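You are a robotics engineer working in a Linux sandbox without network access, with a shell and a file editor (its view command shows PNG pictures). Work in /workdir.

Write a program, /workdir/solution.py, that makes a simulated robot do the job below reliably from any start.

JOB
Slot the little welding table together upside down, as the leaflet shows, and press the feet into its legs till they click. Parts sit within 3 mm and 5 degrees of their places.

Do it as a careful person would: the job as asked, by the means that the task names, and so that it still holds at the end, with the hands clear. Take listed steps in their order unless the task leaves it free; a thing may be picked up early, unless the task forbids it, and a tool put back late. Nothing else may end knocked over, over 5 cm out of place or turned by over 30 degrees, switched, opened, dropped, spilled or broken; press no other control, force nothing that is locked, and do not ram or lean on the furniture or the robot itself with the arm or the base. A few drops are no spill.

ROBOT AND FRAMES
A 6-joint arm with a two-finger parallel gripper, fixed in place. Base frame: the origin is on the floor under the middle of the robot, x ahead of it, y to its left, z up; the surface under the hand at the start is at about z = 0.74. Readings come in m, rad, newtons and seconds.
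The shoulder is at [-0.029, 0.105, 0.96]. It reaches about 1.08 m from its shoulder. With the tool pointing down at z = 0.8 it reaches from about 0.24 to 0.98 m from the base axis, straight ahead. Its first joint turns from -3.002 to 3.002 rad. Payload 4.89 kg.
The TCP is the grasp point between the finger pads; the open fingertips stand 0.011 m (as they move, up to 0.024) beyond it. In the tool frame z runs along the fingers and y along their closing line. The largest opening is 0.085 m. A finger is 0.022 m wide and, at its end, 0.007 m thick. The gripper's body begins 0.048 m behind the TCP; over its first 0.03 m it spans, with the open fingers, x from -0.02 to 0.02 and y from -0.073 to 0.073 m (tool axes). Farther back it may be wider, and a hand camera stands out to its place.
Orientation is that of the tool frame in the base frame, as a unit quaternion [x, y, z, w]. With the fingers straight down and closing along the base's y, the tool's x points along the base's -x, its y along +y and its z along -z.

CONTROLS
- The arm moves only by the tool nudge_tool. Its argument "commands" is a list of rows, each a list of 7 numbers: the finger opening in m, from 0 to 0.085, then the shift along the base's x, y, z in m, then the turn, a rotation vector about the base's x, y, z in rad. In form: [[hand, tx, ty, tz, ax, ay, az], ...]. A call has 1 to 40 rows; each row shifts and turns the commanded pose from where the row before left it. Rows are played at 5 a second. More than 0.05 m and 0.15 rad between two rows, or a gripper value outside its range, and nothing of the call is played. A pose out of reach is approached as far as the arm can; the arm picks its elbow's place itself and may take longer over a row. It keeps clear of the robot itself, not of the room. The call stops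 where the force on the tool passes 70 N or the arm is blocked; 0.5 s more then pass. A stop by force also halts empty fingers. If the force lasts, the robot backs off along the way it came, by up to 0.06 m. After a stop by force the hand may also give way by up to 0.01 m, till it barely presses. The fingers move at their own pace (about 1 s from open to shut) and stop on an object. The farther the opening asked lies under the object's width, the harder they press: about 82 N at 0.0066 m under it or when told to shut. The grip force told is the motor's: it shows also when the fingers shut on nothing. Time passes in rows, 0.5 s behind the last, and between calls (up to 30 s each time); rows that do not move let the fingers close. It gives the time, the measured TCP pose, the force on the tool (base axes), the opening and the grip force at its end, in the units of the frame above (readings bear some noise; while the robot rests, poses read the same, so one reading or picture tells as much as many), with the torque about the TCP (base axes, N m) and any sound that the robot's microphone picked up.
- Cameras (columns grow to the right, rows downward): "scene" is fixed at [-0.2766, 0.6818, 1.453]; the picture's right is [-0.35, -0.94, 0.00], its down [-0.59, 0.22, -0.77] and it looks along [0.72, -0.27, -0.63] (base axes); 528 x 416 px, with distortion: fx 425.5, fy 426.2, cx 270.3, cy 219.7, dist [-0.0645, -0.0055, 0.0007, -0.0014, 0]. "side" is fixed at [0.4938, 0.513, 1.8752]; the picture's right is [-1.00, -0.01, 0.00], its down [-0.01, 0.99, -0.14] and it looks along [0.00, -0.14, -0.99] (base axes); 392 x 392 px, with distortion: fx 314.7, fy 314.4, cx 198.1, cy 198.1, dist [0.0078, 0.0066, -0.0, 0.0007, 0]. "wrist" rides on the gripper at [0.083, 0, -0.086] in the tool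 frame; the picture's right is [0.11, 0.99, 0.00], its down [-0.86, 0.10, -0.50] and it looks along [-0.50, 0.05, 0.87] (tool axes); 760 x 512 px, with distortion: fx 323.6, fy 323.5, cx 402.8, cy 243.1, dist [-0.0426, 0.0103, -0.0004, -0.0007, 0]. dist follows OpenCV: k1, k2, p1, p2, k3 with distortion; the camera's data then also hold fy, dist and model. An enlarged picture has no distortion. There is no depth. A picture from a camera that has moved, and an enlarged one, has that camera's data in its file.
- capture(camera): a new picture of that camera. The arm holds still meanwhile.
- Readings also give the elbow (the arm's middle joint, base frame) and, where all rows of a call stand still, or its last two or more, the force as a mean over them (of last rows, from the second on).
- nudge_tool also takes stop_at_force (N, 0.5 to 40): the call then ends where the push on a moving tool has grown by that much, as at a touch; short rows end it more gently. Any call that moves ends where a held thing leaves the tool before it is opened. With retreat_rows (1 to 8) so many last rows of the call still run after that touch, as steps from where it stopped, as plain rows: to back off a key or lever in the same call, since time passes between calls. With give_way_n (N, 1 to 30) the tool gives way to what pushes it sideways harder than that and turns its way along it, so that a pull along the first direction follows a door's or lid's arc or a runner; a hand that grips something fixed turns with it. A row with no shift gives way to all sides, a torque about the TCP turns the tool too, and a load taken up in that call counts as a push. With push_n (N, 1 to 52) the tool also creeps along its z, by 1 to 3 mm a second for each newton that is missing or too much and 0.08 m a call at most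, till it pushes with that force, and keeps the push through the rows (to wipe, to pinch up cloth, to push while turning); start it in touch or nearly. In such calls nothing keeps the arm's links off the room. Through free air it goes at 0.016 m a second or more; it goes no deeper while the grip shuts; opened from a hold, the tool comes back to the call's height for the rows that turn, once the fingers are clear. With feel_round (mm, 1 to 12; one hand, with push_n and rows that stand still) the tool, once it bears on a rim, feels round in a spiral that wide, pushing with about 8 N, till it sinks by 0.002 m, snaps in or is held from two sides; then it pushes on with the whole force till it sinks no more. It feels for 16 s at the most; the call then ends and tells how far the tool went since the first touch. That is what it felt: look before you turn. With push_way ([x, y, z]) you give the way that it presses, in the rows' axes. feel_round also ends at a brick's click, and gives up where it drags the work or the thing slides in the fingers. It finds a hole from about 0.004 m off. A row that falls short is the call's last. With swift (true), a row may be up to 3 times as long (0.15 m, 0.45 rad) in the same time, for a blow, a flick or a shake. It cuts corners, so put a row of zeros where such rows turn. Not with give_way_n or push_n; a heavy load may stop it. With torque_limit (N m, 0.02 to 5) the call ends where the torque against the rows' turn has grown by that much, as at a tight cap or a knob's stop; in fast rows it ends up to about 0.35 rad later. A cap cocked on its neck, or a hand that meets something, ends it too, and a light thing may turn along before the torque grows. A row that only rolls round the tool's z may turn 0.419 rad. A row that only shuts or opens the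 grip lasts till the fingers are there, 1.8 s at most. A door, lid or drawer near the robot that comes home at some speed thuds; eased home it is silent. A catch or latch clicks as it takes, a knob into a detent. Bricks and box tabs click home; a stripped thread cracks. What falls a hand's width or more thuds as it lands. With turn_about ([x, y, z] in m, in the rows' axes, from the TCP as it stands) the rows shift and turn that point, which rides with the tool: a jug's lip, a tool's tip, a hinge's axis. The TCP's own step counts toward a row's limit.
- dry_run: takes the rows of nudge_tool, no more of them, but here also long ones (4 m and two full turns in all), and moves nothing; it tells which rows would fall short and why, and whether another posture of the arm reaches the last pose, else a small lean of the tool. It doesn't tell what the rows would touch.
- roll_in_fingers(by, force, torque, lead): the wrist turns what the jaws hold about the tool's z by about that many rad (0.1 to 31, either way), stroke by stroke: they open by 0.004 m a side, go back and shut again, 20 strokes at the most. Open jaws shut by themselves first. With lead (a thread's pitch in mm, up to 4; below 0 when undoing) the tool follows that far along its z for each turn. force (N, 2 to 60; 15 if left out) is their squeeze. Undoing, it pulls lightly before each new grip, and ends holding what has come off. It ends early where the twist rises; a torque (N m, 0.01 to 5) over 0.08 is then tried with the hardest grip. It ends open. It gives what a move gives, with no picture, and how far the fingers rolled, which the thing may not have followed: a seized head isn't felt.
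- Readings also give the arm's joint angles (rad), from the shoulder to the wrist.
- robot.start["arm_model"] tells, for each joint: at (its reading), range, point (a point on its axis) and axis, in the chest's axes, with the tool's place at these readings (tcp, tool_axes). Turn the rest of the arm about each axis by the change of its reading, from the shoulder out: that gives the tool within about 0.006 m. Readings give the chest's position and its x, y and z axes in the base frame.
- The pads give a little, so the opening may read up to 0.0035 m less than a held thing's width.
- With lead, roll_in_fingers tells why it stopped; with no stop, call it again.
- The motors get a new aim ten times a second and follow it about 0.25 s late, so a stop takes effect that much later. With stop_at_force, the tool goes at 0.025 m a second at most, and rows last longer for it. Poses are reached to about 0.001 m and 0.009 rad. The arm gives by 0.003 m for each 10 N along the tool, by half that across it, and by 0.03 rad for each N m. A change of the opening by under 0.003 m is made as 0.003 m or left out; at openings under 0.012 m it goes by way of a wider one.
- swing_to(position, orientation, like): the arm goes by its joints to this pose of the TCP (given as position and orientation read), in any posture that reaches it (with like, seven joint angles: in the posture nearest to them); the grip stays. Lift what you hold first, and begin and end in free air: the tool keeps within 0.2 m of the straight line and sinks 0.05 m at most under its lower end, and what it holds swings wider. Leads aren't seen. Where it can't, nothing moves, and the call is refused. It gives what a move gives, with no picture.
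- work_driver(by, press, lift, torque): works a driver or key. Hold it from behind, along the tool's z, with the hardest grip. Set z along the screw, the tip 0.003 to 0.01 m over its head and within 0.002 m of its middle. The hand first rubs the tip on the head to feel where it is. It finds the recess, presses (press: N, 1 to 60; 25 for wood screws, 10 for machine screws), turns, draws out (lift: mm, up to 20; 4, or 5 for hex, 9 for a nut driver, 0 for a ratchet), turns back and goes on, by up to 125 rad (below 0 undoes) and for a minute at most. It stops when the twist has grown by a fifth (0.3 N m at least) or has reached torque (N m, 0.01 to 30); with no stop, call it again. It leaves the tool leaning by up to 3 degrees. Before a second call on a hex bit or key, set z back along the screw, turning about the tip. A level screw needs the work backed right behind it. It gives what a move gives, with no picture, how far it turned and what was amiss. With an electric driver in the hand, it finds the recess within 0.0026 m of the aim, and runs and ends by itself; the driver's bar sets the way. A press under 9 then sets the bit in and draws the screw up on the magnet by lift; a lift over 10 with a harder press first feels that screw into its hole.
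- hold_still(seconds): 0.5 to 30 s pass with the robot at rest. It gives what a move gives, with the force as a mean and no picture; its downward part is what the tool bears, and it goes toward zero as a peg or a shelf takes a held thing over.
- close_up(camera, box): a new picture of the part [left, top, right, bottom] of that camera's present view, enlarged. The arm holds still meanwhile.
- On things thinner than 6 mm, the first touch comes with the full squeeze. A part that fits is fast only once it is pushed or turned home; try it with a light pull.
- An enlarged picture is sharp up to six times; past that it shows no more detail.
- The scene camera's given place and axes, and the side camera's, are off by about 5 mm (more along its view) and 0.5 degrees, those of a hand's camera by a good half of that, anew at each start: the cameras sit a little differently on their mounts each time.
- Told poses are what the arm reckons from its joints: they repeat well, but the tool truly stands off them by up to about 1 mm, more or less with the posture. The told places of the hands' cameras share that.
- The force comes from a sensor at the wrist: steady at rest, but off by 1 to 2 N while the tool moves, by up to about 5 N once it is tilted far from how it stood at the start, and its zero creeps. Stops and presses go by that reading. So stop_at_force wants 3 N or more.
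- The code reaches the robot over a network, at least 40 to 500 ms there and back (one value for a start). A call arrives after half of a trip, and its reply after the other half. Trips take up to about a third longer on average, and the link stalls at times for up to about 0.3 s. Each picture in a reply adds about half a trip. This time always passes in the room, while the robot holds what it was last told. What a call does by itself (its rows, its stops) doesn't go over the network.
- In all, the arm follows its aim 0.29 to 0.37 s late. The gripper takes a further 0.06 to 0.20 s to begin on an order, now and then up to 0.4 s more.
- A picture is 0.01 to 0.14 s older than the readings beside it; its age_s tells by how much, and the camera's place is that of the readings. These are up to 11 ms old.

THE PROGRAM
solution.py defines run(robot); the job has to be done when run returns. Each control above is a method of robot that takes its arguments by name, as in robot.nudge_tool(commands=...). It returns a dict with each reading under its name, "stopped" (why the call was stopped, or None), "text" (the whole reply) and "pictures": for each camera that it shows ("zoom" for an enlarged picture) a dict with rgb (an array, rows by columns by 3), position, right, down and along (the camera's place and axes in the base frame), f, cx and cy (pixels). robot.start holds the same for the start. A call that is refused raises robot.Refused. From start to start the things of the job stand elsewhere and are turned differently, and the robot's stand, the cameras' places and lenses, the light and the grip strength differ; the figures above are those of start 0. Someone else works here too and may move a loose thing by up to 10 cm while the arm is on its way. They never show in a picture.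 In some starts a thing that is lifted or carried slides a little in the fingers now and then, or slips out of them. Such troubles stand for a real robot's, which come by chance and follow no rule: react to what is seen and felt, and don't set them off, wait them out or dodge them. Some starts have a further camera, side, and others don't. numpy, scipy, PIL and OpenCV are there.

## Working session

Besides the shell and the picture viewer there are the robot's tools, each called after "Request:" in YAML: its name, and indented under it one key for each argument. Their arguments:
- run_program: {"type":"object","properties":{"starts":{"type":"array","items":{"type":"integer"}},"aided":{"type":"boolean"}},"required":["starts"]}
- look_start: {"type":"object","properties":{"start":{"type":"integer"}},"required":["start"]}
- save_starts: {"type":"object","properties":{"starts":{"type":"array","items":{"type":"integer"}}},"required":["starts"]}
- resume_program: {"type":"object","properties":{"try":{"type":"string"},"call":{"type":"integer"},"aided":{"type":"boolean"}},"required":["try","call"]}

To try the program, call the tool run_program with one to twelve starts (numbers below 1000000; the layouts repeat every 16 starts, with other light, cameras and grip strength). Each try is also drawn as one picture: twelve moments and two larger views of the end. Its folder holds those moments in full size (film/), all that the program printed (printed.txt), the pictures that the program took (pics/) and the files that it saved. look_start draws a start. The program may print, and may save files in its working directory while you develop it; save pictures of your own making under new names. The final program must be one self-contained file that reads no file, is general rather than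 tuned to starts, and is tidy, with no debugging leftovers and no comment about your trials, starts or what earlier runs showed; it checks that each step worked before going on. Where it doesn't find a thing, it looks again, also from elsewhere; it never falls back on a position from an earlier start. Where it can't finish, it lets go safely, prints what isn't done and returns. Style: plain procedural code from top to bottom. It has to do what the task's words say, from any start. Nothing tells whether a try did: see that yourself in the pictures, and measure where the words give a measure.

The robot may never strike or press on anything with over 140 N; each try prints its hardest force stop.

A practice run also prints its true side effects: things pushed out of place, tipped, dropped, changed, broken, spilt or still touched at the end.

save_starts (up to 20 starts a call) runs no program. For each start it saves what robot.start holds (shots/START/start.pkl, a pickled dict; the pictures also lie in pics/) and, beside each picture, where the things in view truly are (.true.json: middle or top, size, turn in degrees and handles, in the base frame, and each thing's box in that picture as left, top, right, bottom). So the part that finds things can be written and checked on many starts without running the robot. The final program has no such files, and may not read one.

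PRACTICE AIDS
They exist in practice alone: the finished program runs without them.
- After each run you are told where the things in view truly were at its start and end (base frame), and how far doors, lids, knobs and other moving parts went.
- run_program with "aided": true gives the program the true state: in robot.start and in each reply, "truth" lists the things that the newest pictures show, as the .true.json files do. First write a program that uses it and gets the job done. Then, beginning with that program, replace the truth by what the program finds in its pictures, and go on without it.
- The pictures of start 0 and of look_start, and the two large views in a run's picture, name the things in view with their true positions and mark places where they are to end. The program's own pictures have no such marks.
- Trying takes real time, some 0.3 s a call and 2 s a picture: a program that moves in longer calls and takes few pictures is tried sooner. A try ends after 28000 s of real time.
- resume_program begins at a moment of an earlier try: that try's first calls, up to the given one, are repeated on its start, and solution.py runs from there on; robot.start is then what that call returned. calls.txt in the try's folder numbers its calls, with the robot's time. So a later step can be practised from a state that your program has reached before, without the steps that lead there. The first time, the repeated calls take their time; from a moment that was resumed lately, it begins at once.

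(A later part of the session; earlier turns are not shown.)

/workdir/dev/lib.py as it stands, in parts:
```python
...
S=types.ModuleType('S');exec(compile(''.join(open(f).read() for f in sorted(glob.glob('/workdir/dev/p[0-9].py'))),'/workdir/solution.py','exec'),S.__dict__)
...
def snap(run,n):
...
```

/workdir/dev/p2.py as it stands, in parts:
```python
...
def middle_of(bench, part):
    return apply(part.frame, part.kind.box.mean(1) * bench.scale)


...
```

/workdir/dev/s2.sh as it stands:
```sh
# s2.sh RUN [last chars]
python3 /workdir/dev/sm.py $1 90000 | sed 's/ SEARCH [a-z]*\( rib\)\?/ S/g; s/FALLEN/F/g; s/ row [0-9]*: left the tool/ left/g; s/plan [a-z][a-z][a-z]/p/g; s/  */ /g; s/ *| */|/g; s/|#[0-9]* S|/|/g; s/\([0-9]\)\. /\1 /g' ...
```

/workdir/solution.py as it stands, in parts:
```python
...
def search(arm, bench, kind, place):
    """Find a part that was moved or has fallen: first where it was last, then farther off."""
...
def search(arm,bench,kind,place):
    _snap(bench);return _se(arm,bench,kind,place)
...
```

```bash
cd /workdir; sed -n 1,330p dev/p3.py
```

```text
# ---------------------------------------------------------------- picking

def face_grip(bench, kind, along=0.0, down=0.0, lean=0.0, deeper=0.0):
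    """The tool in a part's frame, as it holds the part by its sides."""
    spot = np.array([along, 0, -kind.grip[0] - down]) * bench.scale
    depth = (kind.grip[1] + deeper) * bench.scale - fingertip_reach(kind.width * bench.scale)
    return fingers_down(spot, 0) @ pose(turn=(0, lean, 0)) @ pose(UP * depth)


def edge_grip(bench, along, yaw, depth):
    """The tool in the frame of a rib that lies flat, as it holds the rib by its edges."""
    height = RIB_HEIGHT * bench.scale
    face = pose((along * bench.scale, 0, -height / 2), (-np.pi / 2, 0, 0))
    return face @ fingers_down(UP * (fingertip_reach(height) - depth), yaw)


def edgewise(grip):
    """Tells whether a tool pose in a rib's frame spans its edges rather than its faces."""
    return abs(grip[2, 1]) > 0.5


def span_of(bench, kind, grip):
    return (RIB_HEIGHT if edgewise(grip) else kind.width) * bench.scale


def new_grip(cost, taking, putting=None):
    """taking, putting: the tool in the part's frame as it takes the part and as it puts it down."""
    return SimpleNamespace(cost=cost, taking=taking, putting=taking if putting is None else putting)


def face_grips(bench, kind, downs):
    """All ways to hold a part by its sides that keep it clear of the palm and the camera."""
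    alongs = np.array([0, 20, -20, 40, -40, 55, -55, 72, -72] if is_rib(kind) else [0]) * MM
    most = 10 if is_rib(kind) else 31
    body = [np.array([(-20, 20), (-40, 40), (-100, -32)]) * MM, *hand_boxes(0)[10:]]
    points, grips = lattice(kind.box * bench.scale, 0.008), []
    for lean in sorted(np.arange(-most, most + 1) * 0.1, key=abs):
        for along, down, shallow in product(alongs, downs, (0, 1)):
            tool = face_grip(bench, kind, along, down, lean, shallow * (0.003 - kind.grip[1]))
            if gaps(points, [(tool, box) for box in body]).min() > 0.004:
                cost = 8 * abs(along) + 0.3 * (down > 0) * (abs(lean) < 0.6) + 0.5 * shallow
                putting = pose((-along * (abs(along) > 0.06), 0, 0)) @ tool
                grips.append(new_grip(cost, tool, putting))
    return grips


def fitting_grips(bench, kind):
    """The grips that lead to the seat.  A flat rib must allow a deep one at its middle."""
    return face_grips(bench, kind, (0, 0.037) if kind is LEG else (0,)) + [
        new_grip(0.6, edge_grip(bench, 0, yaw, 0.013), face_grip(bench, kind))
        for yaw in (0, np.pi) if is_rib(kind)]


def shifting_grips(bench, kind):
    """The grips that will do to bring a fallen part to a handier place."""
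    if not is_rib(kind):
        return face_grips(bench, kind, (0, 0.037 if kind is LEG else 0.0035))
    return [new_grip(200 * along ** 2, edge_grip(bench, along, yaw, 0))
            for along in np.array([0, 20, -20, 70, -70, 85, -85, 110, -110]) * MM
            for yaw in (0, np.pi) if abs(along) < kind.box[0, 1]]


def alike(frame, symmetry):
    return [frame @ spin(2 * np.pi * k / symmetry) for k in range(symmetry)]


def ways_round(bench, part):
    """All frames in which a part looks the same; a leg has two like ends."""
    frames = alike(part.frame, part.kind.symmetry)
    if part.kind is LEG:
        frames += [frame @ pose(UP * LEG.box[2, 0] * bench.scale, (np.pi, 0, 0)) for frame in frames]
    return frames


def drawn_back(tool, length):
    """The tool moved as nearly upward as it can be without a finger meeting the part."""
    return pose(length * unit(UP - tool[:3, 1] * tool[2, 1])) @ tool


def ease(arm, bench, tool, balls, boxes, least):
    """How good a tool pose is to work at and to get to: up to 1, or UNFIT if not over least."""
    slope = np.arccos(np.clip(-tool[2, 2], -1, 1))
    cost, room = 0.6 * slope ** 2 + 0.2 * slope, 0.006
    if slope > 1.15 or 1 - cost < least:
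        return UNFIT
    way = [drawn_back(tool, length) for length in (0, 0.045, 0.09)]
    if not (reachable(arm, way[0]) and reachable(arm, way[1])):
        return UNFIT
    for place in way:
        room = min(room, clearance(arm, bench, place, balls, boxes))
        if room < 0.0005:
            return UNFIT
    return room / 0.006 - cost - 0.03 * abs(posture(arm, tool)[1])


def along_part(part, tool):
    """How far from a part's middle the pads take it."""
    return apply(inverse(part.frame) @ tool, 0.013 * UP)[0]


def worth_trying(part, tool):
    """A rib that was stuck is taken near an end, and not where it was pulled last."""
    if not part.stuck_at:
        return True
    place = along_part(part, tool)
    return abs(place) > 0.062 and abs(place - part.stuck_at[-1]) > 0.01


def plan_move(arm, bench, parts, grips, targets, base=None):
    """Choose the part, the grip and the target that leave the most room at both ends."""
    takes = [(part, frame, obstacles(bench, part)) for part in parts for frame in ways_round(bench, part)]
    plan, best = None, -5
    for grip in grips if takes and targets else ():
        first, last = (hand_balls(span_of(bench, parts[0].kind, tool) + FINGER_PLAY)
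                       for tool in (grip.taking, grip.putting))
        least = best + grip.cost
        taking = [ease(arm, bench, frame @ grip.taking, first, boxes, least - 1)
                  if worth_trying(part, frame @ grip.taking) else UNFIT for part, frame, boxes in takes]
        part, frame, _ = takes[np.argmax(taking)]
        boxes = obstacles(bench, part, base)
        putting = [ease(arm, bench, target @ grip.putting, last, boxes, least - max(taking)) for target in targets]
        if max(taking) + max(putting) > least:
            best = max(taking) + max(putting) - grip.cost
            plan = SimpleNamespace(part=part, frame=frame, grip=grip, target=targets[np.argmax(putting)])
    if plan: log();plan.best=best
    return plan


def plan_seating(arm, bench, parts, seat):
    targets = alike(seat.frame, min(seat.kind.symmetry, 4))
    return plan_move(arm, bench, parts, fitting_grips(bench, seat.kind), targets, seat.base)


def set_fingers(arm, opening):
    arm.opening = opening
    move(arm, [], rest=3)


def squeeze(arm, width):
    set_fingers(arm, max(0, width - 0.009))
    return holds(arm, width)


def holds(arm, width):
    return abs(arm.reading["grip_width"] - 0.97 * width) < 0.0015 + 0.06 * width


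def overhead(arm, bench, tool):
    """The tool lifted to where its fingers are above all that stands on the bench."""
    return within_reach(arm, raised(tool, max(0, bench.height + 0.17 - tool[2, 3])))


def let_go(arm, bench, width):
    """Take the load off, open the fingers a little, rise clear and open them wide."""
    move(arm, [raised(arm.aim, measured(arm)[2, 3] - arm.aim[2, 3] - MM)])
    set_fingers(arm, min(max(width, arm.reading["grip_width"]) + FINGER_PLAY, WIDE_OPEN))
    move(arm, [drawn_back(arm.aim, 0.045)], step=0.015)
    glide(arm, [overhead(arm, bench, arm.aim)])
    set_fingers(arm, WIDE_OPEN)


def look_at(arm, bench, kind, frame):
    """Where a part is that should be at this frame.  None if it shows from nowhere."""
    box, start = apply(frame, corners(kind.box * bench.scale + (-0.025, 0.025))), arm.aim
    for roll in (None, -0.8, 0.8):
        if roll:
            travel(arm, bench, viewpoint(arm, bench, box.mean(0), 0.25, roll))
        found, matched = refine(bench, [photograph(arm, box)], kind, frame)
        log('look',matched,(inverse(frame)@found)[:3,3]*1000)
        if matched > 0.45:
            if roll:
                travel(arm, bench, start)
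            return found
    return None


def new_legs(arm, bench):
    """Tells whether a leg has turned up near the hand, where it could be knocked over."""
    legs = find_parts(bench, [photograph(arm)], LEG, arm.aim[:3, 3], 0.22, 0.65)
    new = [leg for leg in legs
           if not (overlaps(bench, leg, bench.loose) or overlaps(bench, leg, bench.placed, 0.025))]
    if new: log('NEWLEG',[(l.frame[:3,3],l.merit) for l in new])
    remember(bench, new)
    return bool(new)


def take_hold(arm, frame, grip, width):
    """Bring the open fingers to a part and shut them.  Tells whether they have it.

    Beside a flat rib they feel for what it lies on, and stay just clear of that.
    """
    tool = frame @ grip
    set_fingers(arm, width + FINGER_PLAY)
    glide(arm, [drawn_back(tool, 0.045)])
    if edgewise(grip):
        move(arm, [drawn_back(tool, -0.006)], step=0.002, stop_at_force=4)
        lowest = arm.aim[2, 3] - tool[2, 3]
        log('EDGE',lowest*1000)
        there = move(arm, [drawn_back(tool, max(lowest + 0.0015, -0.003))], rest=2)
    else:
        there = move(arm, [tool], step=0.004, rest=2, stop_at_force=6)
    return there and squeeze(arm, width)


def lever_out(arm, bench, part):
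    """Raise the held end of a rib that is wedged in its rack, until it comes free."""
    start, end = arm.aim, np.sign(along_part(part, arm.aim))
    pivot = apply(part.frame, np.array([-0.7 * end * part.kind.box[0, 1], 0, -RIB_HEIGHT]) * bench.scale)
    for angle in np.arange(0.04, 0.3, 0.04):
        move(arm, [turned_about(start, pivot, -end * angle * part.frame[:3, 1])], rest=2)
        if np.linalg.norm(arm.reading["ft_force"]) > 55:
            return False
    return True


def tip_onto_pad(arm, bench, held):
    """Change the grip on a rib from its edges to its faces.

    With the fingers pointing a little upward and the rib standing on the lower
    pad, it leans toward the palm and lies down on that pad as the grip loosens.
    """
    ahead = outward(arm, bench.plate[:3, 3])
    place = np.r_[(arm.shoulder + 0.62 * ahead)[:2], bench.height + 0.42]
    upright = fingers_down(place, heading(ahead) + np.sign(held.frame[1, 2]) * np.pi / 2)
    if not (holds(arm, held.width) and travel(arm, bench, raised(upright, -0.28), held)):
        return
    glide(arm, [upright, leaned(arm, upright, np.pi / 2 + 0.3)])
    if holds(arm, held.width):
        set_fingers(arm, held.width + 0.005)
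        held.width = held.kind.width * bench.scale
        squeeze(arm, held.width)
        top = held.frame[2, 3] - held.width / 2 - RIB_HEIGHT * bench.scale
        held.frame = inverse(fingers_down(top * UP, 0))
    log('TIPPED',arm.reading['grip_width'])
    glide(arm, [upright])


def lift(arm, bench, part, width):
    """Raise the gripped part from where it lies, as long as it gives way.  Tells whether it did."""
    if part.stuck_at and not lever_out(arm, bench, part):
        return False
    goal, reached = drawn_back(arm.aim, 0.04), arm.aim
    while not move(arm, [goal], step=0.005, stop_at_force=30) and holds(arm, width):
        if distance(reached, arm.aim) < 0.004:
            return False
        reached = arm.aim
    return True


def pick(arm, bench, plan):
    """Take the planned part.  Gives it with its frame in the tool's, or None."""
    part, grip = plan.part, plan.grip
    width = span_of(bench, part.kind, grip.taking)
    log('PLAN',part.kind.name,np.r_[plan.best,plan.frame[:3,3]*1000,grip.taking[0,2],grip.taking[0,3]*1000])
    travel(arm, bench, overhead(arm, bench, drawn_back(plan.frame @ grip.taking, 0.045)))
    frame = look_at(arm, bench, part.kind, plan.frame)
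    if new_legs(arm, bench) and frame is not None:
        return None
    forget(bench, part)
    if frame is None:
        return None
    if take_hold(arm, frame, grip.taking, width):
        held = SimpleNamespace(kind=part.kind, frame=inverse(grip.taking), width=width, grip=grip.putting,
                               source=arm.aim, askew=part.fallen or distance(grip.taking, grip.putting) > MM)
        held.frame[[0, 2], 3] = (inverse(measured(arm)) @ frame)[[0, 2], 3]
        if lift(arm, bench, part, width):
            return held
        log('STUCK')
        move(arm, [held.source], step=0.005, stop_at_force=30)
        if is_rib(part.kind) and not edgewise(grip.taking):
            part.stuck_at.append(along_part(part, held.source))
            bench.loose.append(part)
    let_go(arm, bench, width)
    return None


def set_down(arm, bench, held, tool):
    if holds(arm, held.width) and travel(arm, bench, drawn_back(tool, 0.03), held):
        move(arm, [drawn_back(tool, -0.004)], step=0.002, stop_at_force=5)


def fingertips_at(arm, bench, part, point, yaws, shift=0 * UP):
    """The handiest tool pose with the shut fingertips at a point and room to shift, or None."""
    best, chosen, boxes = -5, None, obstacles(bench, part)
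    for yaw, lean in product(yaws, (0, 0.4)):
        tool = within_reach(arm, leaned(arm, fingers_down(point + 0.07 * UP, yaw), lean))
        lowest = apply(tool, corners(hand_boxes(0)[0]))[:, 2].min() - 0.007 * max(tool[2, 1], 0)
        tool = pose(point - np.r_[apply(tool, UP * fingertip_reach(0))[:2], lowest]) @ tool
        merit = min(ease(arm, bench, pose(shift * share + 0.002 * UP) @ tool, hand_balls(0), boxes, -5)
                    for share in np.linspace(0, 1, 5))
        if merit > best:
            best, chosen = merit, tool
    return chosen


def lower_fingertips(arm, bench, tool, beyond):
    """Bring the shut fingers down to a pose and beyond it.  Tells whether they met something."""
    set_fingers(arm, 0)
    return not (travel(arm, bench, raised(tool, 0.03))
                and move(arm, [raised(tool, -beyond)], step=0.002, stop_at_force=6))


def withdraw(arm, bench):
    move(arm, [raised(arm.aim, 0.04)], step=0.015)
    glide(arm, [overhead(arm, bench, arm.aim)])
    set_fingers(arm, WIDE_OPEN)


# ---------------------------------------------------------------- fallen parts

def handy_places(arm, bench, part):
    """Poses in which a fallen part is easier to take: on the combs, or on a free spot."""
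    kind, here, boxes = part.kind, middle_of(bench, part), obstacles(bench, part)
    points = lattice(kind.box * bench.scale, 0.008)
    if is_rib(kind):
        flat = pose(np.array([0, -RIB_HEIGHT / 2, kind.width / 2 - COMB_DEPTH]) * bench.scale, (np.pi / 2, 0, 0))
        places = [frame @ flat for slot in bench.slots for frame in alike(slot, 2)]
        places = [place for place in places if gaps(apply(raised(place, 0.004), points), boxes).min() > 0.003]
        return sorted(places, key=lambda place: np.linalg.norm(place[:3, 3] - here))[:6]
    spots = np.array([np.r_[(a + b)[:2] / 2, bench.height] for a, b in product(bench.spots, repeat=2)])
    spots = spots[[reachable(arm, fingers_down(spot + 0.2 * UP, heading(-outward(arm, spot)))) for spot in spots]]
    room = np.minimum(gaps(spots + 0.02 * UP, boxes), 0.1)
    spot = spots[np.argmax(room - 0.05 * np.linalg.norm(spots - here, axis=1))]
    places = []
    for facing in alike(pose(spot, UP * heading(outward(arm, spot))), 8):
        for tilt in np.arange(0, np.arccos(np.clip(part.frame[2, 2], -1, 1)) + 0.8, np.pi / 2):
            place = facing @ pose(turn=(0, tilt, 0)) @ pose(-kind.box.mean(1) * bench.scale)
            places.append(raised(place, bench.height - apply(place, points)[:, 2].min()))
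```

```bash
cd /workdir; sed -n 331,650p dev/p3.py
```

```text
    return places


def imagined(bench, part, frame):
    """The bench, and a list of just this part, as they would be with the part at a frame."""
    moved = [new_part(part.kind, frame)]
    loose = [other for other in bench.loose if other is not part] + moved
    return SimpleNamespace(**{**vars(bench), "loose": loose}), moved


def plan_shift(arm, bench, part, seat):
    """A move of a fallen part to a handy place: best upright, else so that it can be seated."""
    places, grips = handy_places(arm, bench, part), shifting_grips(bench, part.kind)
    useful = [place for place in places if plan_seating(arm, *imagined(bench, part, place), seat)]
    for targets in ([place for place in useful if place[2, 2] > 0.9], useful, places):
        if plan := plan_move(arm, bench, [part], grips, targets):
            return plan
    return None


def shift_part(arm, bench, plan):
    """Carry out a planned shift.  Gives the place at which the part was last."""
    held = pick(arm, bench, plan)
    if not held:
        return middle_of(bench, plan.part)
    set_down(arm, bench, held, plan.target @ inverse(held.frame))
    place = apply(arm.aim @ held.frame, held.kind.box.mean(1))
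    log('SHIFTED',holds(arm,held.width),round(plan.target[2,2]))
    let_go(arm, bench, held.width)
    return place


def plan_push(arm, bench, part):
    """A tool pose behind a part and a shift that leave it free to be gripped, or freer; or None."""
    place, boxes, box = middle_of(bench, part), obstacles(bench, part), part.kind.box * bench.scale
    points, grips = apply(part.frame, lattice(box, 0.006)), shifting_grips(bench, part.kind)
    known = cv2.convexHull(np.float32([spot[:2] for spot in bench.spots + [place]]))
    axis, pushes = part.frame[:3, 0 if is_rib(part.kind) else 2], []
    for facing, length in product(alike(spin(heading(axis)), 4), (0.025, 0.06)):
        way = facing[:3, 0]
        rear = points[points @ way < (points @ way).min() + 0.003].mean(0)
        rear[2] = max(rear[2] - part.kind.width / 6 - MM, bench.height + MM)
        yaws = heading(way) + np.array([-0.5, 0.5]) * np.pi
        tool = fingertips_at(arm, bench, part, rear - 0.016 * way, yaws, way * (length + 0.009))
        if tool is not None and cv2.pointPolygonTest(known, (place + way * length)[:2], True) > -0.03:
            after, moved = imagined(bench, part, pose(way * length) @ part.frame)
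            free = plan_move(arm, after, moved, grips, ways_round(after, moved[0]))
            room = gaps(points + way * length + 0.004 * UP, boxes)
            merit = (3 - free.grip.cost if free else 0) + 3 * (room.min() > 0) + 10 * np.minimum(room, 0.03).mean()
            pushes.append((merit, tool, way * (length + 0.009)))
    return max(pushes, key=lambda push: push[0])[1:] if pushes else None


def push_part(arm, bench, part, tool, shift):
    """Push a part along with the shut fingers.  Gives the place to which it should have gone."""
    log('PUSH',shift*1000)
    if lower_fingertips(arm, bench, tool, 0):
        move(arm, [raised(arm.aim, 0.0015)])
    if distance(arm.aim, tool) < 0.01:
        move(arm, [pose(shift) @ arm.aim], step=0.002, stop_at_force=7)
    withdraw(arm, bench)
    forget(bench, part)
    return middle_of(bench, part) + shift


# ---------------------------------------------------------------- fitting

def seats(bench, kind):
    """Where the parts of a kind belong, in the order in which they are put in.

    side: the way a tipped part is slid to find the seat.
    ledge: the way from the seat to a level place on which a rib can stand.
    """
    if kind is FOOT:
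        return [SimpleNamespace(kind=kind, base=leg, side=0 * UP, frame=raised(leg.frame, 0.014 * bench.scale))
                for leg in bench.placed if leg.kind is LEG]
    if kind is LONG_RIB:
        places = [((0, y, 32), 0, (0, np.sign(y), 0), (0, 8 * np.sign(y), 0)) for y in (46, 76, -46, -76)]
    elif kind is CROSS_RIB:
        places = [((x, 0, 32), np.pi / 2, (0, 0, 0), (9 * np.sign(x) * np.sign(91 - abs(x)), 15, 0))
                  for x in (76, 106, -76, -106)]
    else:
        places = [((91 * x, 61 * y, 110), 0, (-x, -y, 0), (0, 0, 0)) for x in (1, -1) for y in (1, -1)]
    axes, size = bench.plate[:3, :3], MM * bench.scale
    return [SimpleNamespace(kind=kind, base=None, side=axes @ side, ledge=axes @ ledge * size,
                            frame=bench.plate @ pose(np.array(top) * size, UP * yaw))
            for top, yaw, side, ledge in places]


def offering(bench, held, target, shift, tilt=(0, 0, 0)):
    """The tool pose that holds the part so far from its seat, tipped about its underside."""
    underside = apply(target, UP * held.kind.box[2, 0] * bench.scale)
    return pose(shift) @ turned_about(target, underside, tilt) @ inverse(held.frame)


def height_over_seat(arm, bench, held, target):
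    underside = UP * held.kind.box[2, 0] * bench.scale
    return (apply(measured(arm) @ held.frame, underside) - apply(target, underside))[2]


def look_in_hand(arm, bench, held):
    """Measure how the part sits between the fingers.  How deep a rib sits does not show."""
    kind, frame = held.kind, measured(arm) @ held.frame
    view = photograph(arm, apply(frame, corners(kind.box * bench.scale + (-0.015, 0.015))))
    if is_rib(kind):
        slides, spread = [0], np.array([0.001, 0.0006, 0, 0, 0, 0.004])
    else:
        slides, spread = np.arange(-0.003, kind.grip.sum(), 0.003), np.array([4, 0.6, 3, 4, 20, 4]) * MM
    best, frame = 0.35, view.tool @ held.frame
    for slide in slides:
        guess = raised(view.tool @ held.frame, -slide)
        found, matched = fit_pose([view], kind.edges, guess, bench.scale, spread, (0.004, 0.002, 0.001, 0.0005, 0))
        merit = matched + (0.4 if is_rib(kind) else 0.15 * (abs(slide) < MM))
        if merit > best:
            best, frame = merit, found
    d=inverse(view.tool@held.frame)@frame;log('inhand',best,d[:3,3]*1000,turn_between(np.eye(4),d)*1000,'T',truth_near(kind,frame,bench))
    held.frame = inverse(view.tool) @ frame


def grip_afresh(arm, bench, held, target, ledge):
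    """Stand a rib beside its seat, let it settle between loose fingers and take it as planned."""
    beside = ledge + UP * held.kind.depth * bench.scale
    if not move(arm, [pose(ledge) @ arm.aim], step=0.004, rest=2, stop_at_force=6):
        return
    if move(arm, [offering(bench, held, target, beside - 0.02 * UP)], step=0.002, stop_at_force=5):
        return
    log('REGRIP',(height_over_seat(arm, bench, held, target)-beside[2])*1000)
    resting = pose(beside) @ target
    set_fingers(arm, 0.012)
    move(arm, [resting @ held.grip], step=0.004, rest=2, stop_at_force=8)
    squeeze(arm, held.width)
    held.frame = inverse(held.grip)
    held.frame[[0, 2], 3] = (inverse(measured(arm)) @ resting)[[0, 2], 3]
    move(arm, [raised(arm.aim, 0.008), offering(bench, held, target, beside * UP + 0.008 * UP)],
         step=0.004, stop_at_force=8)


def insert(arm, bench, held, target, side):
    """Lower the part into its seat.  Without a lead-in it goes in tipped, low edge first."""
    kind, rim = held.kind, held.kind.depth * bench.scale
    tilt = np.cross(UP, side) * kind.tilt
    if not reachable(arm, offering(bench, held, target, UP * rim + 0.01 * side, tilt)):
        side, tilt = -side, -tilt

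    def at(across, height, tipped=1.0):
        return offering(bench, held, target, side * across + UP * height, tilt * tipped)

    if not move(arm, [at(-0.002, rim + 0.007)], rest=2, stop_at_force=8):
        return False
    if kind.tilt:
        move(arm, [at(-0.002, rim - 0.004)], step=0.001, stop_at_force=4)
        touch = height_over_seat(arm, bench, held, target)
        log('touch',(touch-rim)*1000)
        low = max(touch - 0.003, rim - 0.005)
        sweep = [at(-0.002, low + 0.001), at(kind.sweep, low), at(kind.sweep / 2, low - 0.002)]
        righting = [at(0, low - 0.003, tipped) for tipped in (0.8, 0.6, 0.4, 0.2, 0)]
        if not (touch < rim + 0.003 and holds(arm, held.width)
                and move(arm, sweep, step=0.001) and move(arm, righting)):
            return False
    move(arm, [at(0, -0.012, 0)], step=0.002, stop_at_force=20)
    log('pushed',0,0,height_over_seat(arm, bench, held, target)*1000)
    return holds(arm, held.width) and height_over_seat(arm, bench, held, target) < 0.0025


def clicked(arm):
    return "snap" in arm.heard or "click" in arm.heard


def press_till_click(arm):
    """Push straight down, a little harder each time, until the click is heard."""
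    start = measured(arm)[2, 3]
    while not clicked(arm) and arm.reading["ft_force"][2] < 58 and measured(arm)[2, 3] > start - 0.004:
        if not move(arm, [raised(arm.aim, -0.002)], rest=1):
            break
    log('click' if clicked(arm) else 'NOCLICK',arm.reading["ft_force"])


def press_home(arm, bench, foot):
    """Press a foot that has not clicked yet with the shut fingers."""
    tool = fingertips_at(arm, bench, foot, foot.frame[:3, 3], np.arange(8) * np.pi / 4)
    for _ in range(2):
        if tool is not None and not clicked(arm):
            if lower_fingertips(arm, bench, tool, 0.01) and distance(arm.aim, tool) < 0.01:
                press_till_click(arm)
            withdraw(arm, bench)
    return clicked(arm)


def carry_and_insert(arm, bench, held, seat, target):
    """Tells whether the held part got all the way into its seat.  Later tries aim a little aside."""
    hover = UP * (held.kind.depth * bench.scale + 0.008)
    if holds(arm, held.width) and not travel(arm, bench, offering(bench, held, target, hover + 0.03 * UP), held):
        return False
    for attempt, aside in enumerate((0, 0, 0.0013, -0.0013)):
        if is_rib(held.kind) and (held.askew or attempt) and holds(arm, held.width):
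            grip_afresh(arm, bench, held, target, seat.ledge)
        if not holds(arm, held.width):
            break
        clear = move(arm, [offering(bench, held, target, hover)], step=0.004, rest=2, stop_at_force=6)
        if clear or not is_rib(held.kind):
            look_in_hand(arm, bench, held)
            if insert(arm, bench, held, target @ pose((0, aside, 0)), seat.side):
                return True
        if holds(arm, held.width):
            rise = hover[2] - height_over_seat(arm, bench, held, target)
            move(arm, [raised(arm.aim, max(rise, 0) + 0.01)], step=0.008)
    return False


def seat_part(arm, bench, plan, seat):
    """Carry out a plan that leads to the seat.  Gives the place at which the part was last."""
    held = pick(arm, bench, plan)
    if not held:
        return middle_of(bench, plan.part)
    if edgewise(plan.grip.taking):
        tip_onto_pad(arm, bench, held)
    home = carry_and_insert(arm, bench, held, seat, plan.target)
    if home and seat.kind is FOOT:
        press_till_click(arm)
    if not home:
        log('PUTBACK' if holds(arm,held.width) else 'LOST',seat.kind.name,arm.aim[2,3]-bench.height)
        set_down(arm, bench, held, held.source)
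    place = arm.aim[:3, 3]
    let_go(arm, bench, held.width)
    near = np.hypot(*(place - seat.frame[:3, 3])[:2]) < 0.09
    frame = look_at(arm, bench, seat.kind, seat.frame) if near else None
    if frame is not None and home:
        bench.placed.append(new_part(seat.kind, seat.frame))
        new_legs(arm, bench)
        if np.hypot(*(frame - seat.frame)[:2, 3]) > 0.0015:
            follow_plate(arm, bench)
    elif frame is not None:
        bench.loose.append(new_part(seat.kind, frame, fallen=True))
    return place


def work_on_seat(arm, bench, seat):
    """Take the next step toward filling a seat.  Gives the place at which the part was last."""
    parts = [part for part in bench.loose if part.kind is seat.kind]
    fallen = sorted((part for part in parts if part.fallen), key=lambda part: distance(part.frame, bench.plate))
    if plan := plan_seating(arm, bench, fallen, seat):
        return seat_part(arm, bench, plan, seat)
    if fallen and (plan := plan_shift(arm, bench, fallen[0], seat)):
        return shift_part(arm, bench, plan)
    in_the_way = fallen and distance(fallen[0].frame, bench.plate) < 0.14
    if not in_the_way and (plan := plan_seating(arm, bench, parts, seat)):
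        return seat_part(arm, bench, plan, seat)
    for part in fallen or parts:
        if push := plan_push(arm, bench, part):
            return push_part(arm, bench, part, *push)
    raise Trouble(f"a {seat.kind.name} " + ("cannot be got at" if parts else "was not found"))


def fill_seat(arm, bench, kind, number):
    """Get a part into this seat, going after any that has been moved or has slipped away."""
    count, arm.heard = len(bench.placed), ""
    for _ in range(12):
        if not any(part.kind is kind for part in bench.loose):
            survey(arm, bench, [kind], 3)
        place = work_on_seat(arm, bench, seats(bench, kind)[number])
        if len(bench.placed) > count:
            return
        follow_plate(arm, bench)
        if missing(bench, kind) > 0:
            search(arm, bench, kind, place)
    raise Trouble(f"a {kind.name} could not be put into its place")


def note_racks(bench):
    """The racks lie under the ribs: a base, and a comb near each end."""
    for rib in [part for part in bench.loose if is_rib(part.kind)]:
        bench.slots.append(rib.frame)
        half = rib.kind.box[0, 1]
        for left, right, depth in ((-0.84, 0.84, 0.039), (-0.77, -0.55, COMB_DEPTH), (0.55, 0.77, COMB_DEPTH)):
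            box = np.array([(left * half, right * half), (-0.022, 0.022), (-rib.kind.top, -depth)])
            bench.racks.append((rib.frame, box * bench.scale))


def assemble(arm, bench):
    views = find_plate(arm, bench)
    bench.steel = colour_at(views, apply(bench.plate, disc(0 * UP, 0.07)))
    survey(arm, bench, KINDS, 3)
    bench.spots = [part.frame[:3, 3] for part in bench.loose]
    note_racks(bench)
    for kind, number in product(KINDS, range(4)):
        fill_seat(arm, bench, kind, number)
        if kind is FOOT and not press_home(arm, bench, bench.placed[-1]):
            print("Not done: a foot is in its leg but was not heard to click.")
    travel(arm, bench, viewpoint(arm, bench, bench.plate[:3, 3], 0.4))
    log('DONE');photograph(arm);final_check(bench)


def give_up(arm, bench):
    """Set down what the hand still holds, and rise clear."""
    width = arm.reading["grip_width"]
    if arm.reading["finger_force"] > 10 and width > 0.002:
        move(arm, [raised(arm.aim, bench.height - arm.aim[2, 3])], step=0.004, stop_at_force=5)
    let_go(arm, bench, width)


def run(robot):
    arm = connect(robot)
    bench = SimpleNamespace(height=ROUGH_BENCH_HEIGHT, scale=1.0, plate=pose(),
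                            loose=[], placed=[], leaflet=[], racks=[], slots=[])
    try:
        assemble(arm, bench)
    except (Trouble, robot.Refused) as reason:
        log('TROUBLE',reason)
        print(f"Stopped: {reason}.")
        for kind in KINDS:
            if left := 4 - sum(part.kind is kind for part in bench.placed):
                print(f"Not done: {kind.name}, {left} of 4 not fitted.")
        give_up(arm, bench)
```

```bash
cd /workdir; cat > dev/strip.py <<'E'
import re,sys
src=''.join(open(f'/workdir/dev/p{i}.py').read() for i in (1,2,3))
out=[l for l in src.split('\n') if not re.search(r'(?<![\w.])log\(',l)]
txt='\n'.join(out)
open(sys.argv[1] if len(sys.argv)>1 else '/workdir/solution.py','w').write(txt)
compile(txt,'s','exec')
print(len(out),'lines; longest',max(map(len,out)),'semicolons',[l for l in out if ';' in l and '"""' not in l and not l.lstrip().startswith('#')][:5])
E
python3 dev/strip.py /tmp/clean.py; grep -n "log(" dev/p[123].py | cut -c1-90; python3 -m pyflakes /tmp/clean.py 2>&1 | head; cat dev/v.py; cat dev/sab.py; cat dev/lib.py | head -60
```

```text
1588 lines; longest 116 semicolons ['    Its outlines in the first view give guesses; the other views tell their height and slope.']
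dev/p1.py:455:    rows, columns = np.gradient(cv2.GaussianBlur(np.log(image + 15), (0, 0),
dev/p1.py:630:    if held: log('carry',held.kind.name,max(height,goal[2,3])-bench.height,b
dev/p2.py:160:    best = best_of(parts);log('FALLEN' if best.merit>.6 else 'fallen',best.m
dev/p2.py:220:    log('plate',matched,(inverse(bench.plate)@frame)[:3,3]*1000,np.abs(apply
dev/p2.py:222:        log('MOVED')
dev/p2.py:253:    log('SEARCH',kind.name)
dev/p2.py:258:        log('WIDER')
dev/p3.py:127:    if plan: log();plan.best=best
dev/p3.py:171:        log('look',matched,(inverse(frame)@found)[:3,3]*1000)
dev/p3.py:184:    if new: log('NEWLEG',[(l.frame[:3,3],l.merit) for l in new])
dev/p3.py:200:        log('EDGE',lowest*1000)
dev/p3.py:236:    log('TIPPED',arm.reading['grip_width'])
dev/p3.py:256:    log('PLAN',part.kind.name,np.r_[plan.best,plan.frame[:3,3]*1000,grip.tak
dev/p3.py:270:        log('STUCK')
dev/p3.py:358:    log('SHIFTED',holds(arm,held.width),round(plan.target[2,2]))
dev/p3.py:386:    log('PUSH',shift*1000)
dev/p3.py:446:    d=inverse(view.tool@held.frame)@frame;log('inhand',best,d[:3,3]*1000,tur
dev/p3.py:457:    log('REGRIP',(height_over_seat(arm, bench, held, target)-beside[2])*1000
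dev/p3.py:483:        log('touch',(touch-rim)*1000)
dev/p3.py:491:    log('pushed',0,0,height_over_seat(arm, bench, held, target)*1000)
dev/p3.py:505:    log('click' if clicked(arm) else 'NOCLICK',arm.reading["ft_force"])
dev/p3.py:551:        log('PUTBACK' if holds(arm,held.width) else 'LOST',seat.kind.name,ar
dev/p3.py:620:    log('DONE');photograph(arm);final_check(bench)
dev/p3.py:638:        log('TROUBLE',reason)
python3.13: No module named pyflakes
"""v.py RUN:CALL[:kind] ... crops round the odd part"""
from lib import *
ims=[]
for a in sys.argv[1:]:
    run,n,*k=a.split(':');n=int(n);arm,b,views=snap(run,n);v=views(n,n+3)[0];im=bgr(v.lens['rgb'],.6)
    if k:
        known=[S.middle_of(b,p) for p in b.loose+b.placed if not p.fallen]
        T=[t for t in v.truth if k[0] in t['name']];t=max(T,key=lambda t:min(np.linalg.norm(t['centre']-c) for c in known));print(t['centre'],t['tilt'])
        ims.append(cv2.resize(crop(im,v,np.array(t['centre']),max(t['size'])*.5+.035),(260,260),interpolation=cv2.INTER_AREA))
    else: ims.append(cv2.resize(im,(386,260),interpolation=cv2.INTER_AREA))
cv2.imwrite('foot.png',np.hstack(ims))
# ---- practice only: make parts fall on purpose
_tr=travel;_Z={}
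def travel(arm,bench,goal,held=None):
    if 'rng' not in _Z:
        _Z['rng']=np.random.default_rng(int(arm.camera['f']*1000)+SEED);_Z['kinds']=[KINDS[i] for i in SAB]
    if not(held and any(held.kind is k for k in _Z['kinds']) and not held.askew and _Z['rng'].random()<PROB): return _tr(arm,bench,goal,held)
    R=arm.robot
    class W:
        def nudge_tool(s,commands,**kw):
            k=int(_Z["rng"].integers(0,min(len(commands)-1,12)));o=commands[0][0];c=[list(r) for r in commands[:k+3]]
            for r in c[k:]: r[0]=held.width+.008
            R.nudge_tool(commands=c);r=dict(R.nudge_tool(commands=[[o,0,0,0,0,0,0]]*3));r['stopped']='sab';return r
    arm.robot=W()
    try: return _tr(arm,bench,goal,held)
    finally: arm.robot=R
import pickle,cv2,numpy as np,sys,glob,json,types,os
sys.path.insert(0,'/workdir/dev');from mont import mont
from types import SimpleNamespace as N
np.set_printoptions(precision=2,suppress=True,linewidth=200)
S=types.ModuleType('S');exec(compile(''.join(open(f).read() for f in sorted(glob.glob('/workdir/dev/p[0-9].py'))),'/workdir/solution.py','exec'),S.__dict__)
def load(d):
    D=pickle.load(open(d+'/dbg.pkl','rb'))
    if not D['start'].get('pictures'): D['start']=pickle.load(open('/workdir/shots/%s/start.pkl'%d.split('start')[1],'rb'))
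    arm=S.connect(N(start=D['start']));arm.mount_error=D['err'];bench=N(**D['bench'])
    files=[f for f in sorted(glob.glob(d+'/pics/*.png'),key=lambda f:int(os.path.basename(f).split('_')[0])) if '/000_' not in f];views=[]
    for f,v in zip(files,D['views']):
        arm.reading={'grip_width':v['grip']};w=S.make_view(arm,dict(v['pic'],rgb=cv2.imread(f)[...,::-1]));w.n=v['n'];w.file=f;w.truth=v['truth'];w.grip=v['grip'];views.append(w)
    return arm,bench,views,D['start'].get('truth')
def bgr(im,g=.7): return np.ascontiguousarray((255*(np.clip(im[...,::-1],0,255)/255.)**g).astype(np.uint8))
def draw(v,K,f,s,im=None,g=.5,c=(0,255,0)):
    im=bgr(v.lens['rgb'],g) if im is None else im
    h=S.find_edges(v,K.edges,f,s,0)
    if h:
        for e,m in zip(K.edges[h.shown],h.matched):
            p=(S.project(v.lens,v.frame,S.apply(f,e[:2]*s))*16).astype(int);cv2.line(im,tuple(p[0].tolist()),tuple(p[1].tolist()),c if m else (0,0,255),1,cv2.LINE_AA,4)
    return im
def crop(im,v,p,r):
    c=S.project(v.lens,v.frame,p).astype(int);r=int(r*v.lens['f']/np.linalg.norm(p-v.frame[:3,3]))
    return cv2.getRectSubPix(im,(2*r,2*r),(float(c[0]),float(c[1])))
_load=load
def load(d):
    arm,b,V,T=_load(d)
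    for p in getattr(b,'loose',[])+getattr(b,'placed',[]): p.kind=[k for k in S.KINDS if k.name==p.kind.name][0]
    return arm,b,V,T

S.log=lambda *a:None;S.truth_near=lambda *a:''
def snap(run,n):
    d='/workdir/runs/'+run;D=pickle.load(open(d+'/dbg.pkl','rb'))
    if not D['start'].get('pictures') or 'rgb' not in D['start']['pictures'].get('scene',{}): D['start']=pickle.load(open(sorted(glob.glob('/workdir/runs/*_start'+run.split('start')[1]+'/dbg.pkl'),key=os.path.getsize)[-1],'rb'))['start']
    arm=S.connect(N(start=D['start']));arm.mount_error=D['err'];b=N(**pickle.loads(D['snaps'][max(k for k in D['snaps'] if k<=n)]))
    for p in b.loose+b.placed: p.kind=[k for k in S.KINDS if k.name==p.kind.name][0]
    if hasattr(b,'fixtures'): b.leaflet=b.fixtures[1:2];b.racks=b.fixtures[2:]
    files=[f for f in sorted(glob.glob(d+'/pics/*.png'),key=lambda f:int(os.path.basename(f).split('_')[0])) if '/000_' not in f][-len(D['views']):]
    def views(a,z):
        out=[]
        for f,v in zip(files,D['views']):
            if a<=v['n']<=z:
                arm.reading={'grip_width':v['grip']};w=S.make_view(arm,dict(v['pic'],rgb=cv2.imread(f)[...,::-1]));w.n=v['n'];w.truth=v['truth'];out.append(w)
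        return out
    return arm,b,views
```

```bash
cd /workdir; ls runs | tail -8; sh dev/s2.sh 027_start113 2200
```

```text
025_start100
026_start109
027_start112
027_start113
027_start115
027_start119
027_start123
027_start124
027_start113 plans 35 grip 64.3 clicks 2|...#937 pushed foo 16.255|#938 PUTBACK foot 0.16|#955 F 0.79 -0.6 1.6 1.1 59.|#957 look foo 0.5 0.2 -0.5 -0.2|#966 hand foo 0.51 x1.2 z-0.5 p-53 T-1.4 -0.6 2.4 15.0|#968 pushed foo 9.5061|#971 hand foo 0.81 x4.8 z2.5 p-46 T-6.4 0.5 -0.2 11.0|#973 pushed foo 10.8885|#976 hand foo 0.76 x-4.6 z1.7 p-33 T-2.1 0.4 -1.1 9.0|#978 pushed foo 12.5412|#981 hand foo 0.91 x-0.7 z-0.6 p-32 T-2.2 0.5 -0.6 6.0|#983 pushed foo 11.9402|#984 PUTBACK foot 0.17|#1001 F 0.81 -1 -2.2 2.6 59.|#1003 look foo 0.4 0.2 0.0 -0.2|#1005 look foo 0.5 0.1 0.1 0.2|#1015 hand foo 0.55 x-1.4 z0.7 p0 T2.8 -0.1 1.6 17.0|#1017 pushed foo 10.3545|#1020 hand foo 0.53 x-3.0 z-0.5 p-16 T5.0 0.0 1.9 17.0|#1022 pushed foo 9.9272|#1025 hand foo 0.60 x-3.1 z-0.8 p21 T8.0 -0.1 3.3 16.0|#1027 pushed foo 9.0215|#1030 hand foo 0.45 x2.5 z3.1 p-5 T5.6 1.9 0.5 18.0|#1032 pushed foo 12.2061|#1033 PUTBACK foot 0.17|#1050 F 0.84 -1.6 1.1 1.6 59.|#1052 look foo 0.5 -0.1 -0.6 -0.1|#1061 hand foo 0.93 x0.4 z0.8 p-105 T-0.3 1.3 1.1 9.0|#1063 pushed foo 10.0069|#1068 pushed foo 9.165|#1073 pushed foo 9.4041|#1078 pushed foo 9.1167|#1079 PUTBACK foot 0.17|#1096 F 0.81 0.4 2.1 1.2 59.|#1107 hand foo 0.57 x4.8 z5.5 p-47 T-4.2 0.3 -4.5 13.0|#1109 pushed foo 15.4039|#1112 hand foo 0.77 x0.1 z-0.1 p-5 T-4.7 0.4 -4.2 10.0|#1114 pushed foo 14.8916|#1117 hand foo 0.91 x-0.6 z-0.6 p-2 T-4.6 -0.3 -3.4 8.0|#1119 pushed foo 14.1704|#1122 hand foo 0.92 x-1.3 z-1.0 p-16 T-3.7 -0.1 -2.3 6.0|#1124 pushed foo 12.6423|#1125 PUTBACK foot 0.17|#1142 F 0.81 1.5 0.8 1.6 59.|#1144 look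 foo 0.4 -0.2 -0.5 -0.0|#1156 hand foo 0.86 x0.0 z0.6 p-112 T-0.3 0.7 0.4 10.0|#1158 pushed foo 9.9565|#1163 pushed foo 9.1588|#1168 pushed foo 9.1802|#1173 pushed foo 8.9611|#1174 PUTBACK foot 0.17|#1191 F 0.77 -0.7 -2.6 4 59.|#1193 look foo 0.5 0.1 -0.5 0.1|#1202 hand foo 0.46 x0.0 z-0.5 p-2 T-2.3 -1.8 3.0 81.0|#1204 pushed foo 9.9189|#1207 hand foo 0.57 x-3.3 z-2.3 p5 T1.4 -0.7 5.4 81.0|#1209 pushed foo 7.5001|#1212 hand foo 0.48 x0.4 z0.5 p8 T1.0 -2.1 5.7 80.0|#1214 pushed foo 8.203|#1217 hand foo 0.43 x-0.6 z-0.7 p-6 T2.1 -1.4 6.2 80.0|#1219 pushed foo 7.29|#1220 PUTBACK foot 0.18|#1237 F 0.80 -1.2 -2.3 2.9 59.|#1237 TROUBLE a foot could not be put into its place
```

```bash
cd /workdir; grep -n -E "plate|MOVED|PLAN foot|LOST|PUTBACK|click|SHIFT|PUSH" runs/027_start113/log.txt | tr -s ' ' | cut -c1-110 | tail -48; cat runs/027_start113/*.txt 2>/dev/null | grep -i -E "^ *(top plate|plate)" | head -4; ls runs/027_start113
```

```text
480:LOST cross rib 0.0918
490:plate 1.0 [-0.06 0.54 0. ] 0.4662
562:PUTBACK cross rib 0.096
575:plate 1.0 [-0.55 -3.96 0.01] 8.4584
576:MOVED
657:plate 0.9911 [0.07 0.05 0. ] 0.1253
731:LOST leg 0.2578
741:plate 0.9643 [-0.03 -0.11 0. ] 0.1652
810:PLAN foot [ 1.99 818.74 34.27 757.05 0. 0. ]
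839:click [-3.6, -2.8, 41.2]
848:PLAN foot [ 1.99 830.17 130.54 757.47 0. 0. ]
877:click [-2.9, -4.3, 40.9]
886:PLAN foot [ 1.98 480.94 120.33 756.81 0. 0. ]
926:PUTBACK foot 0.1784
939:plate 0.9286 [-0.02 -0. 0. ] 0.0908
947:PLAN foot [ 1.98 480.26 118.94 757.09 0. 0. ]
960:LOST foot 0.1242
970:plate 0.9286 [ 0.09 -0.06 0. ] 0.1651
979:PLAN foot [ 1.47 504.32 241.12 754.09 -0.48 8.47]
1019:PUTBACK foot 0.1757
1032:plate 0.9196 [ 0.07 -0.1 0. ] 0.1979
1041:PLAN foot [ 1.6 506.04 244.38 754.68 -0.39 6.88]
1085:PUTBACK foot 0.1721
1098:plate 0.9286 [0.1 0.03 0. ] 0.1702
1107:PLAN foot [ 1.63 507.07 243.81 755.25 -0.39 6.88]
1147:PUTBACK foot 0.181
1160:plate 0.9196 [ 0.04 -0.07 0. ] 0.127
1169:PLAN foot [ 1.61 506.07 245.3 754.24 -0.48 8.47]
1213:PUTBACK foot 0.168
1226:plate 0.9018 [ 0.08 -0.06 0. ] 0.183
1235:PLAN foot [ 1.61 506.61 243.78 754.83 -0.39 6.88]
1275:PUTBACK foot 0.1713
1288:plate 0.9375 [ 0.11 -0.08 0. ] 0.1946
1297:PLAN foot [ 1.57 507.31 243.3 753.97 -0.48 8.47]
1341:PUTBACK foot 0.1733
1354:plate 0.9375 [ 0.16 -0.14 0. ] 0.3101
1363:PLAN foot [ 1.5 509.27 241.4 753.65 -0.56 9.97]
1403:PUTBACK foot 0.1721
1416:plate 0.9375 [ 0.05 -0.02 0. ] 0.1365
1425:PLAN foot [ 1.59 508.71 241.22 754.47 -0.39 6.88]
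1465:PUTBACK foot 0.1723
1478:plate 0.9286 [ 0.23 -0.13 0. ] 0.279
1487:PLAN foot [ 1.51 508.39 239.36 754.06 -0.56 9.97]
1531:PUTBACK foot 0.172
1544:plate 0.9375 [-0.05 -0.16 0. ] 0.2586
1553:PLAN foot [ 1.79 505.47 250.23 756.49 -0.2 3.51]
1593:PUTBACK foot 0.1802
1606:plate 0.9375 [-0.08 -0.09 0. ] 0.1872
plate 1.0 [-0.02 -0.03  0.  ] 0.097
plate 1.0 [-0.14  0.17  0.  ] 0.2953
plate 1.0 [-0.06  0.31  0.  ] 0.3383
plate 1.0 [-0.04  0.26  0.  ] 0.3275
calls.txt
dbg.pkl
film
film.png
log.txt
pics
printed.txt
solution.py
```

```bash
cd /workdir; sed -n 886,928p runs/027_start113/log.txt | tr -s ' ' | tr -d ',' | cut -c1-130; cat > dev/t17.py <<'E'
from lib import *
run=sys.argv[1];n=int(sys.argv[2])
arm,b,views=snap(run,n);v=views(n-12,n+3)[-1]
for p in b.placed:
    if p.kind.name in('leg','foot'):
        c=S.middle_of(b,p);t=min((t for t in v.truth if p.kind.name in t['name']),key=lambda t:np.linalg.norm(t['centre']-c));print(p.kind.name,c*1000,(t['centre']-c)*1000,t['tilt'])
E
cd dev; python3 t17.py 027_start113 850
```

```text
PLAN foot [ 1.98 480.94 120.33 756.81 0. 0. ]
 #695 1865.9 20 [0.4805 0.1201 0.9026] [-0.2 0.1 -0.1] [0.01 -0.01 0.01] 0.0852 0.0 
 #696 picture
look 0.9365 [ 0.27 -0.02 0.42]
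 #697 picture
 #698 1868.7 3 [0.4805 0.1201 0.9026] [-0.2 -0.1 -0.1] [0.04 0.0 0.01] 0.042 0.1 
 #699 1870.6 5 [0.4797 0.1199 0.8113] [-0.7 -0.5 -0.3] [0.09 -0.07 0.02] 0.042 0.1 
 #700 1874.2 14 [0.4804 0.12 0.766] [-0.1 -0.7 0.0] [0.11 0.01 0.01] 0.042 0.0 
 #701 1876.5 3 [0.4805 0.12 0.7662] [-0.6 -0.6 3.2] [0.08 0.03 0.0] 0.0296 47.9 
 #702 1879.2 9 [0.48 0.1199 0.8055] [0.0 0.2 -0.4] [-0.03 0.01 -0.02] 0.0296 48.5 
carry foot 0.1975 -0.025
 #703 1884.3 21 [0.6185 0.3151 0.9293] [0.1 -0.1 -0.1] [0.03 0.03 -0.01] 0.0296 48.4 
 #704 1887.2 10 [0.6189 0.315 0.8994] [-0.1 -0.3 0.0] [0.05 -0.02 0.02] 0.0296 48.7 
 #705 picture
inhand 1.0731 [-0.86 0.29 -0.93] [-0.64 3.4 0. ] T [ 0.1 -0.9 1.7 0. ]
 #706 1889.1 3 [0.6183 0.3138 0.8995] [-0.2 -0.1 -0.1] [0.04 0.0 0.02] 0.0296 48.4 
 #707 1892.0 15 [0.6184 0.3141 0.892] [-1.1 -0.3 2.4] [0.12 -0.12 0.0] 0.0296 48.1 stopped in row 11: F r 
pushed 0 0 8.6115
 #708 1893.4 3 [0.6183 0.3141 0.9103] [-0.3 -0.6 -0.5] [0.1 -0.01 0.0] 0.0296 48.6 
 #709 1895.3 5 [0.6182 0.314 0.9008] [-0.8 -0.3 0.1] [0.04 -0.09 0.02] 0.0296 47.9 
 #710 picture
inhand 0.9962 [0.09 0.07 0.15] [-0.82 -3.33 -0. ] T [-0.8 -0.1 1.3 0. ]
 #711 1897.3 3 [0.6184 0.3141 0.8995] [-0.3 0.2 0.3] [-0.03 -0.03 0.02] 0.0296 48.1 
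 #712 1900.1 15 [0.6185 0.3142 0.8921] [-1.0 -0.6 0.1] [0.08 -0.11 -0.01] 0.0296 48.1 stopped in row 11: F r 
pushed 0 0 8.8623
 #713 1901.6 3 [0.6183 0.3141 0.9099] [-0.1 -0.2 -0.3] [0.02 0.0 0.01] 0.0296 48.0 
 #714 1903.5 5 [0.6184 0.3141 0.9004] [0.1 -0.3 -0.2] [0.04 0.04 0.02] 0.0296 48.1 
 #715 picture
inhand 0.9962 [-0.11 -0.04 -0.12] [-1.05 0.17 -0. ] T [-0.2 -0.2 1.8 0. ]
 #716 1905.4 3 [0.6188 0.3133 0.8992] [-0.3 -0.5 -0.3] [0.09 0.01 0.02] 0.0296 49.1 
 #717 1908.3 15 [0.6194 0.3134 0.8919] [0.3 0.0 0.4] [-0.03 0.05 0.0] 0.0296 48.4 stopped in row 11: F r 
pushed 0 0 8.5428
 #718 1909.8 3 [0.6191 0.3134 0.9108] [-0.4 -0.5 -0.5] [0.06 -0.04 -0.03] 0.0296 48.3 
 #719 1911.6 5 [0.6186 0.3142 0.9006] [-0.4 -0.3 0.1] [0.01 -0.04 0.01] 0.0296 48.4 
 #720 picture
inhand 0.975 [ 0.03 -0.13 0.05] [-0.44 -2.01 0. ] T [-0.2 -0. 1.4 0. ]
 #721 1913.6 3 [0.6174 0.3151 0.8994] [0.2 -0.6 0.3] [0.1 0.05 -0.01] 0.0296 48.0 
 #722 1916.5 15 [0.6173 0.315 0.892] [-0.3 -0.8 0.9] [0.15 -0.02 0.01] 0.0296 48.1 stopped in row 11: F r 
pushed 0 0 8.6953
 #723 1918.0 3 [0.6174 0.3151 0.9101] [0.1 -0.6 -0.4] [0.09 0.05 0.0] 0.0296 48.6 
PUTBACK foot 0.1784
carry foot 0.1544 -0.025
 #724 1923.9 24 [0.4802 0.1198 0.7956] [-0.1 -0.4 0.2] [0.05 0.02 -0.01] 0.0296 48.3 
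leg [462.72 430.31 799.84] [0.28 0.69 0.16] 0
leg [539.95 535.17 799.84] [1.05 0.83 0.16] 0
leg [619.14 315.1  799.84] [ 0.86 -0.1   0.16] 180
leg [696.38 419.95 799.84] [-0.38  1.05  0.16] 0
foot [462.72 430.31 861.22] [0.28 0.69 0.78] 0
foot [539.95 535.17 861.22] [1.05 0.83 0.78] 0
```

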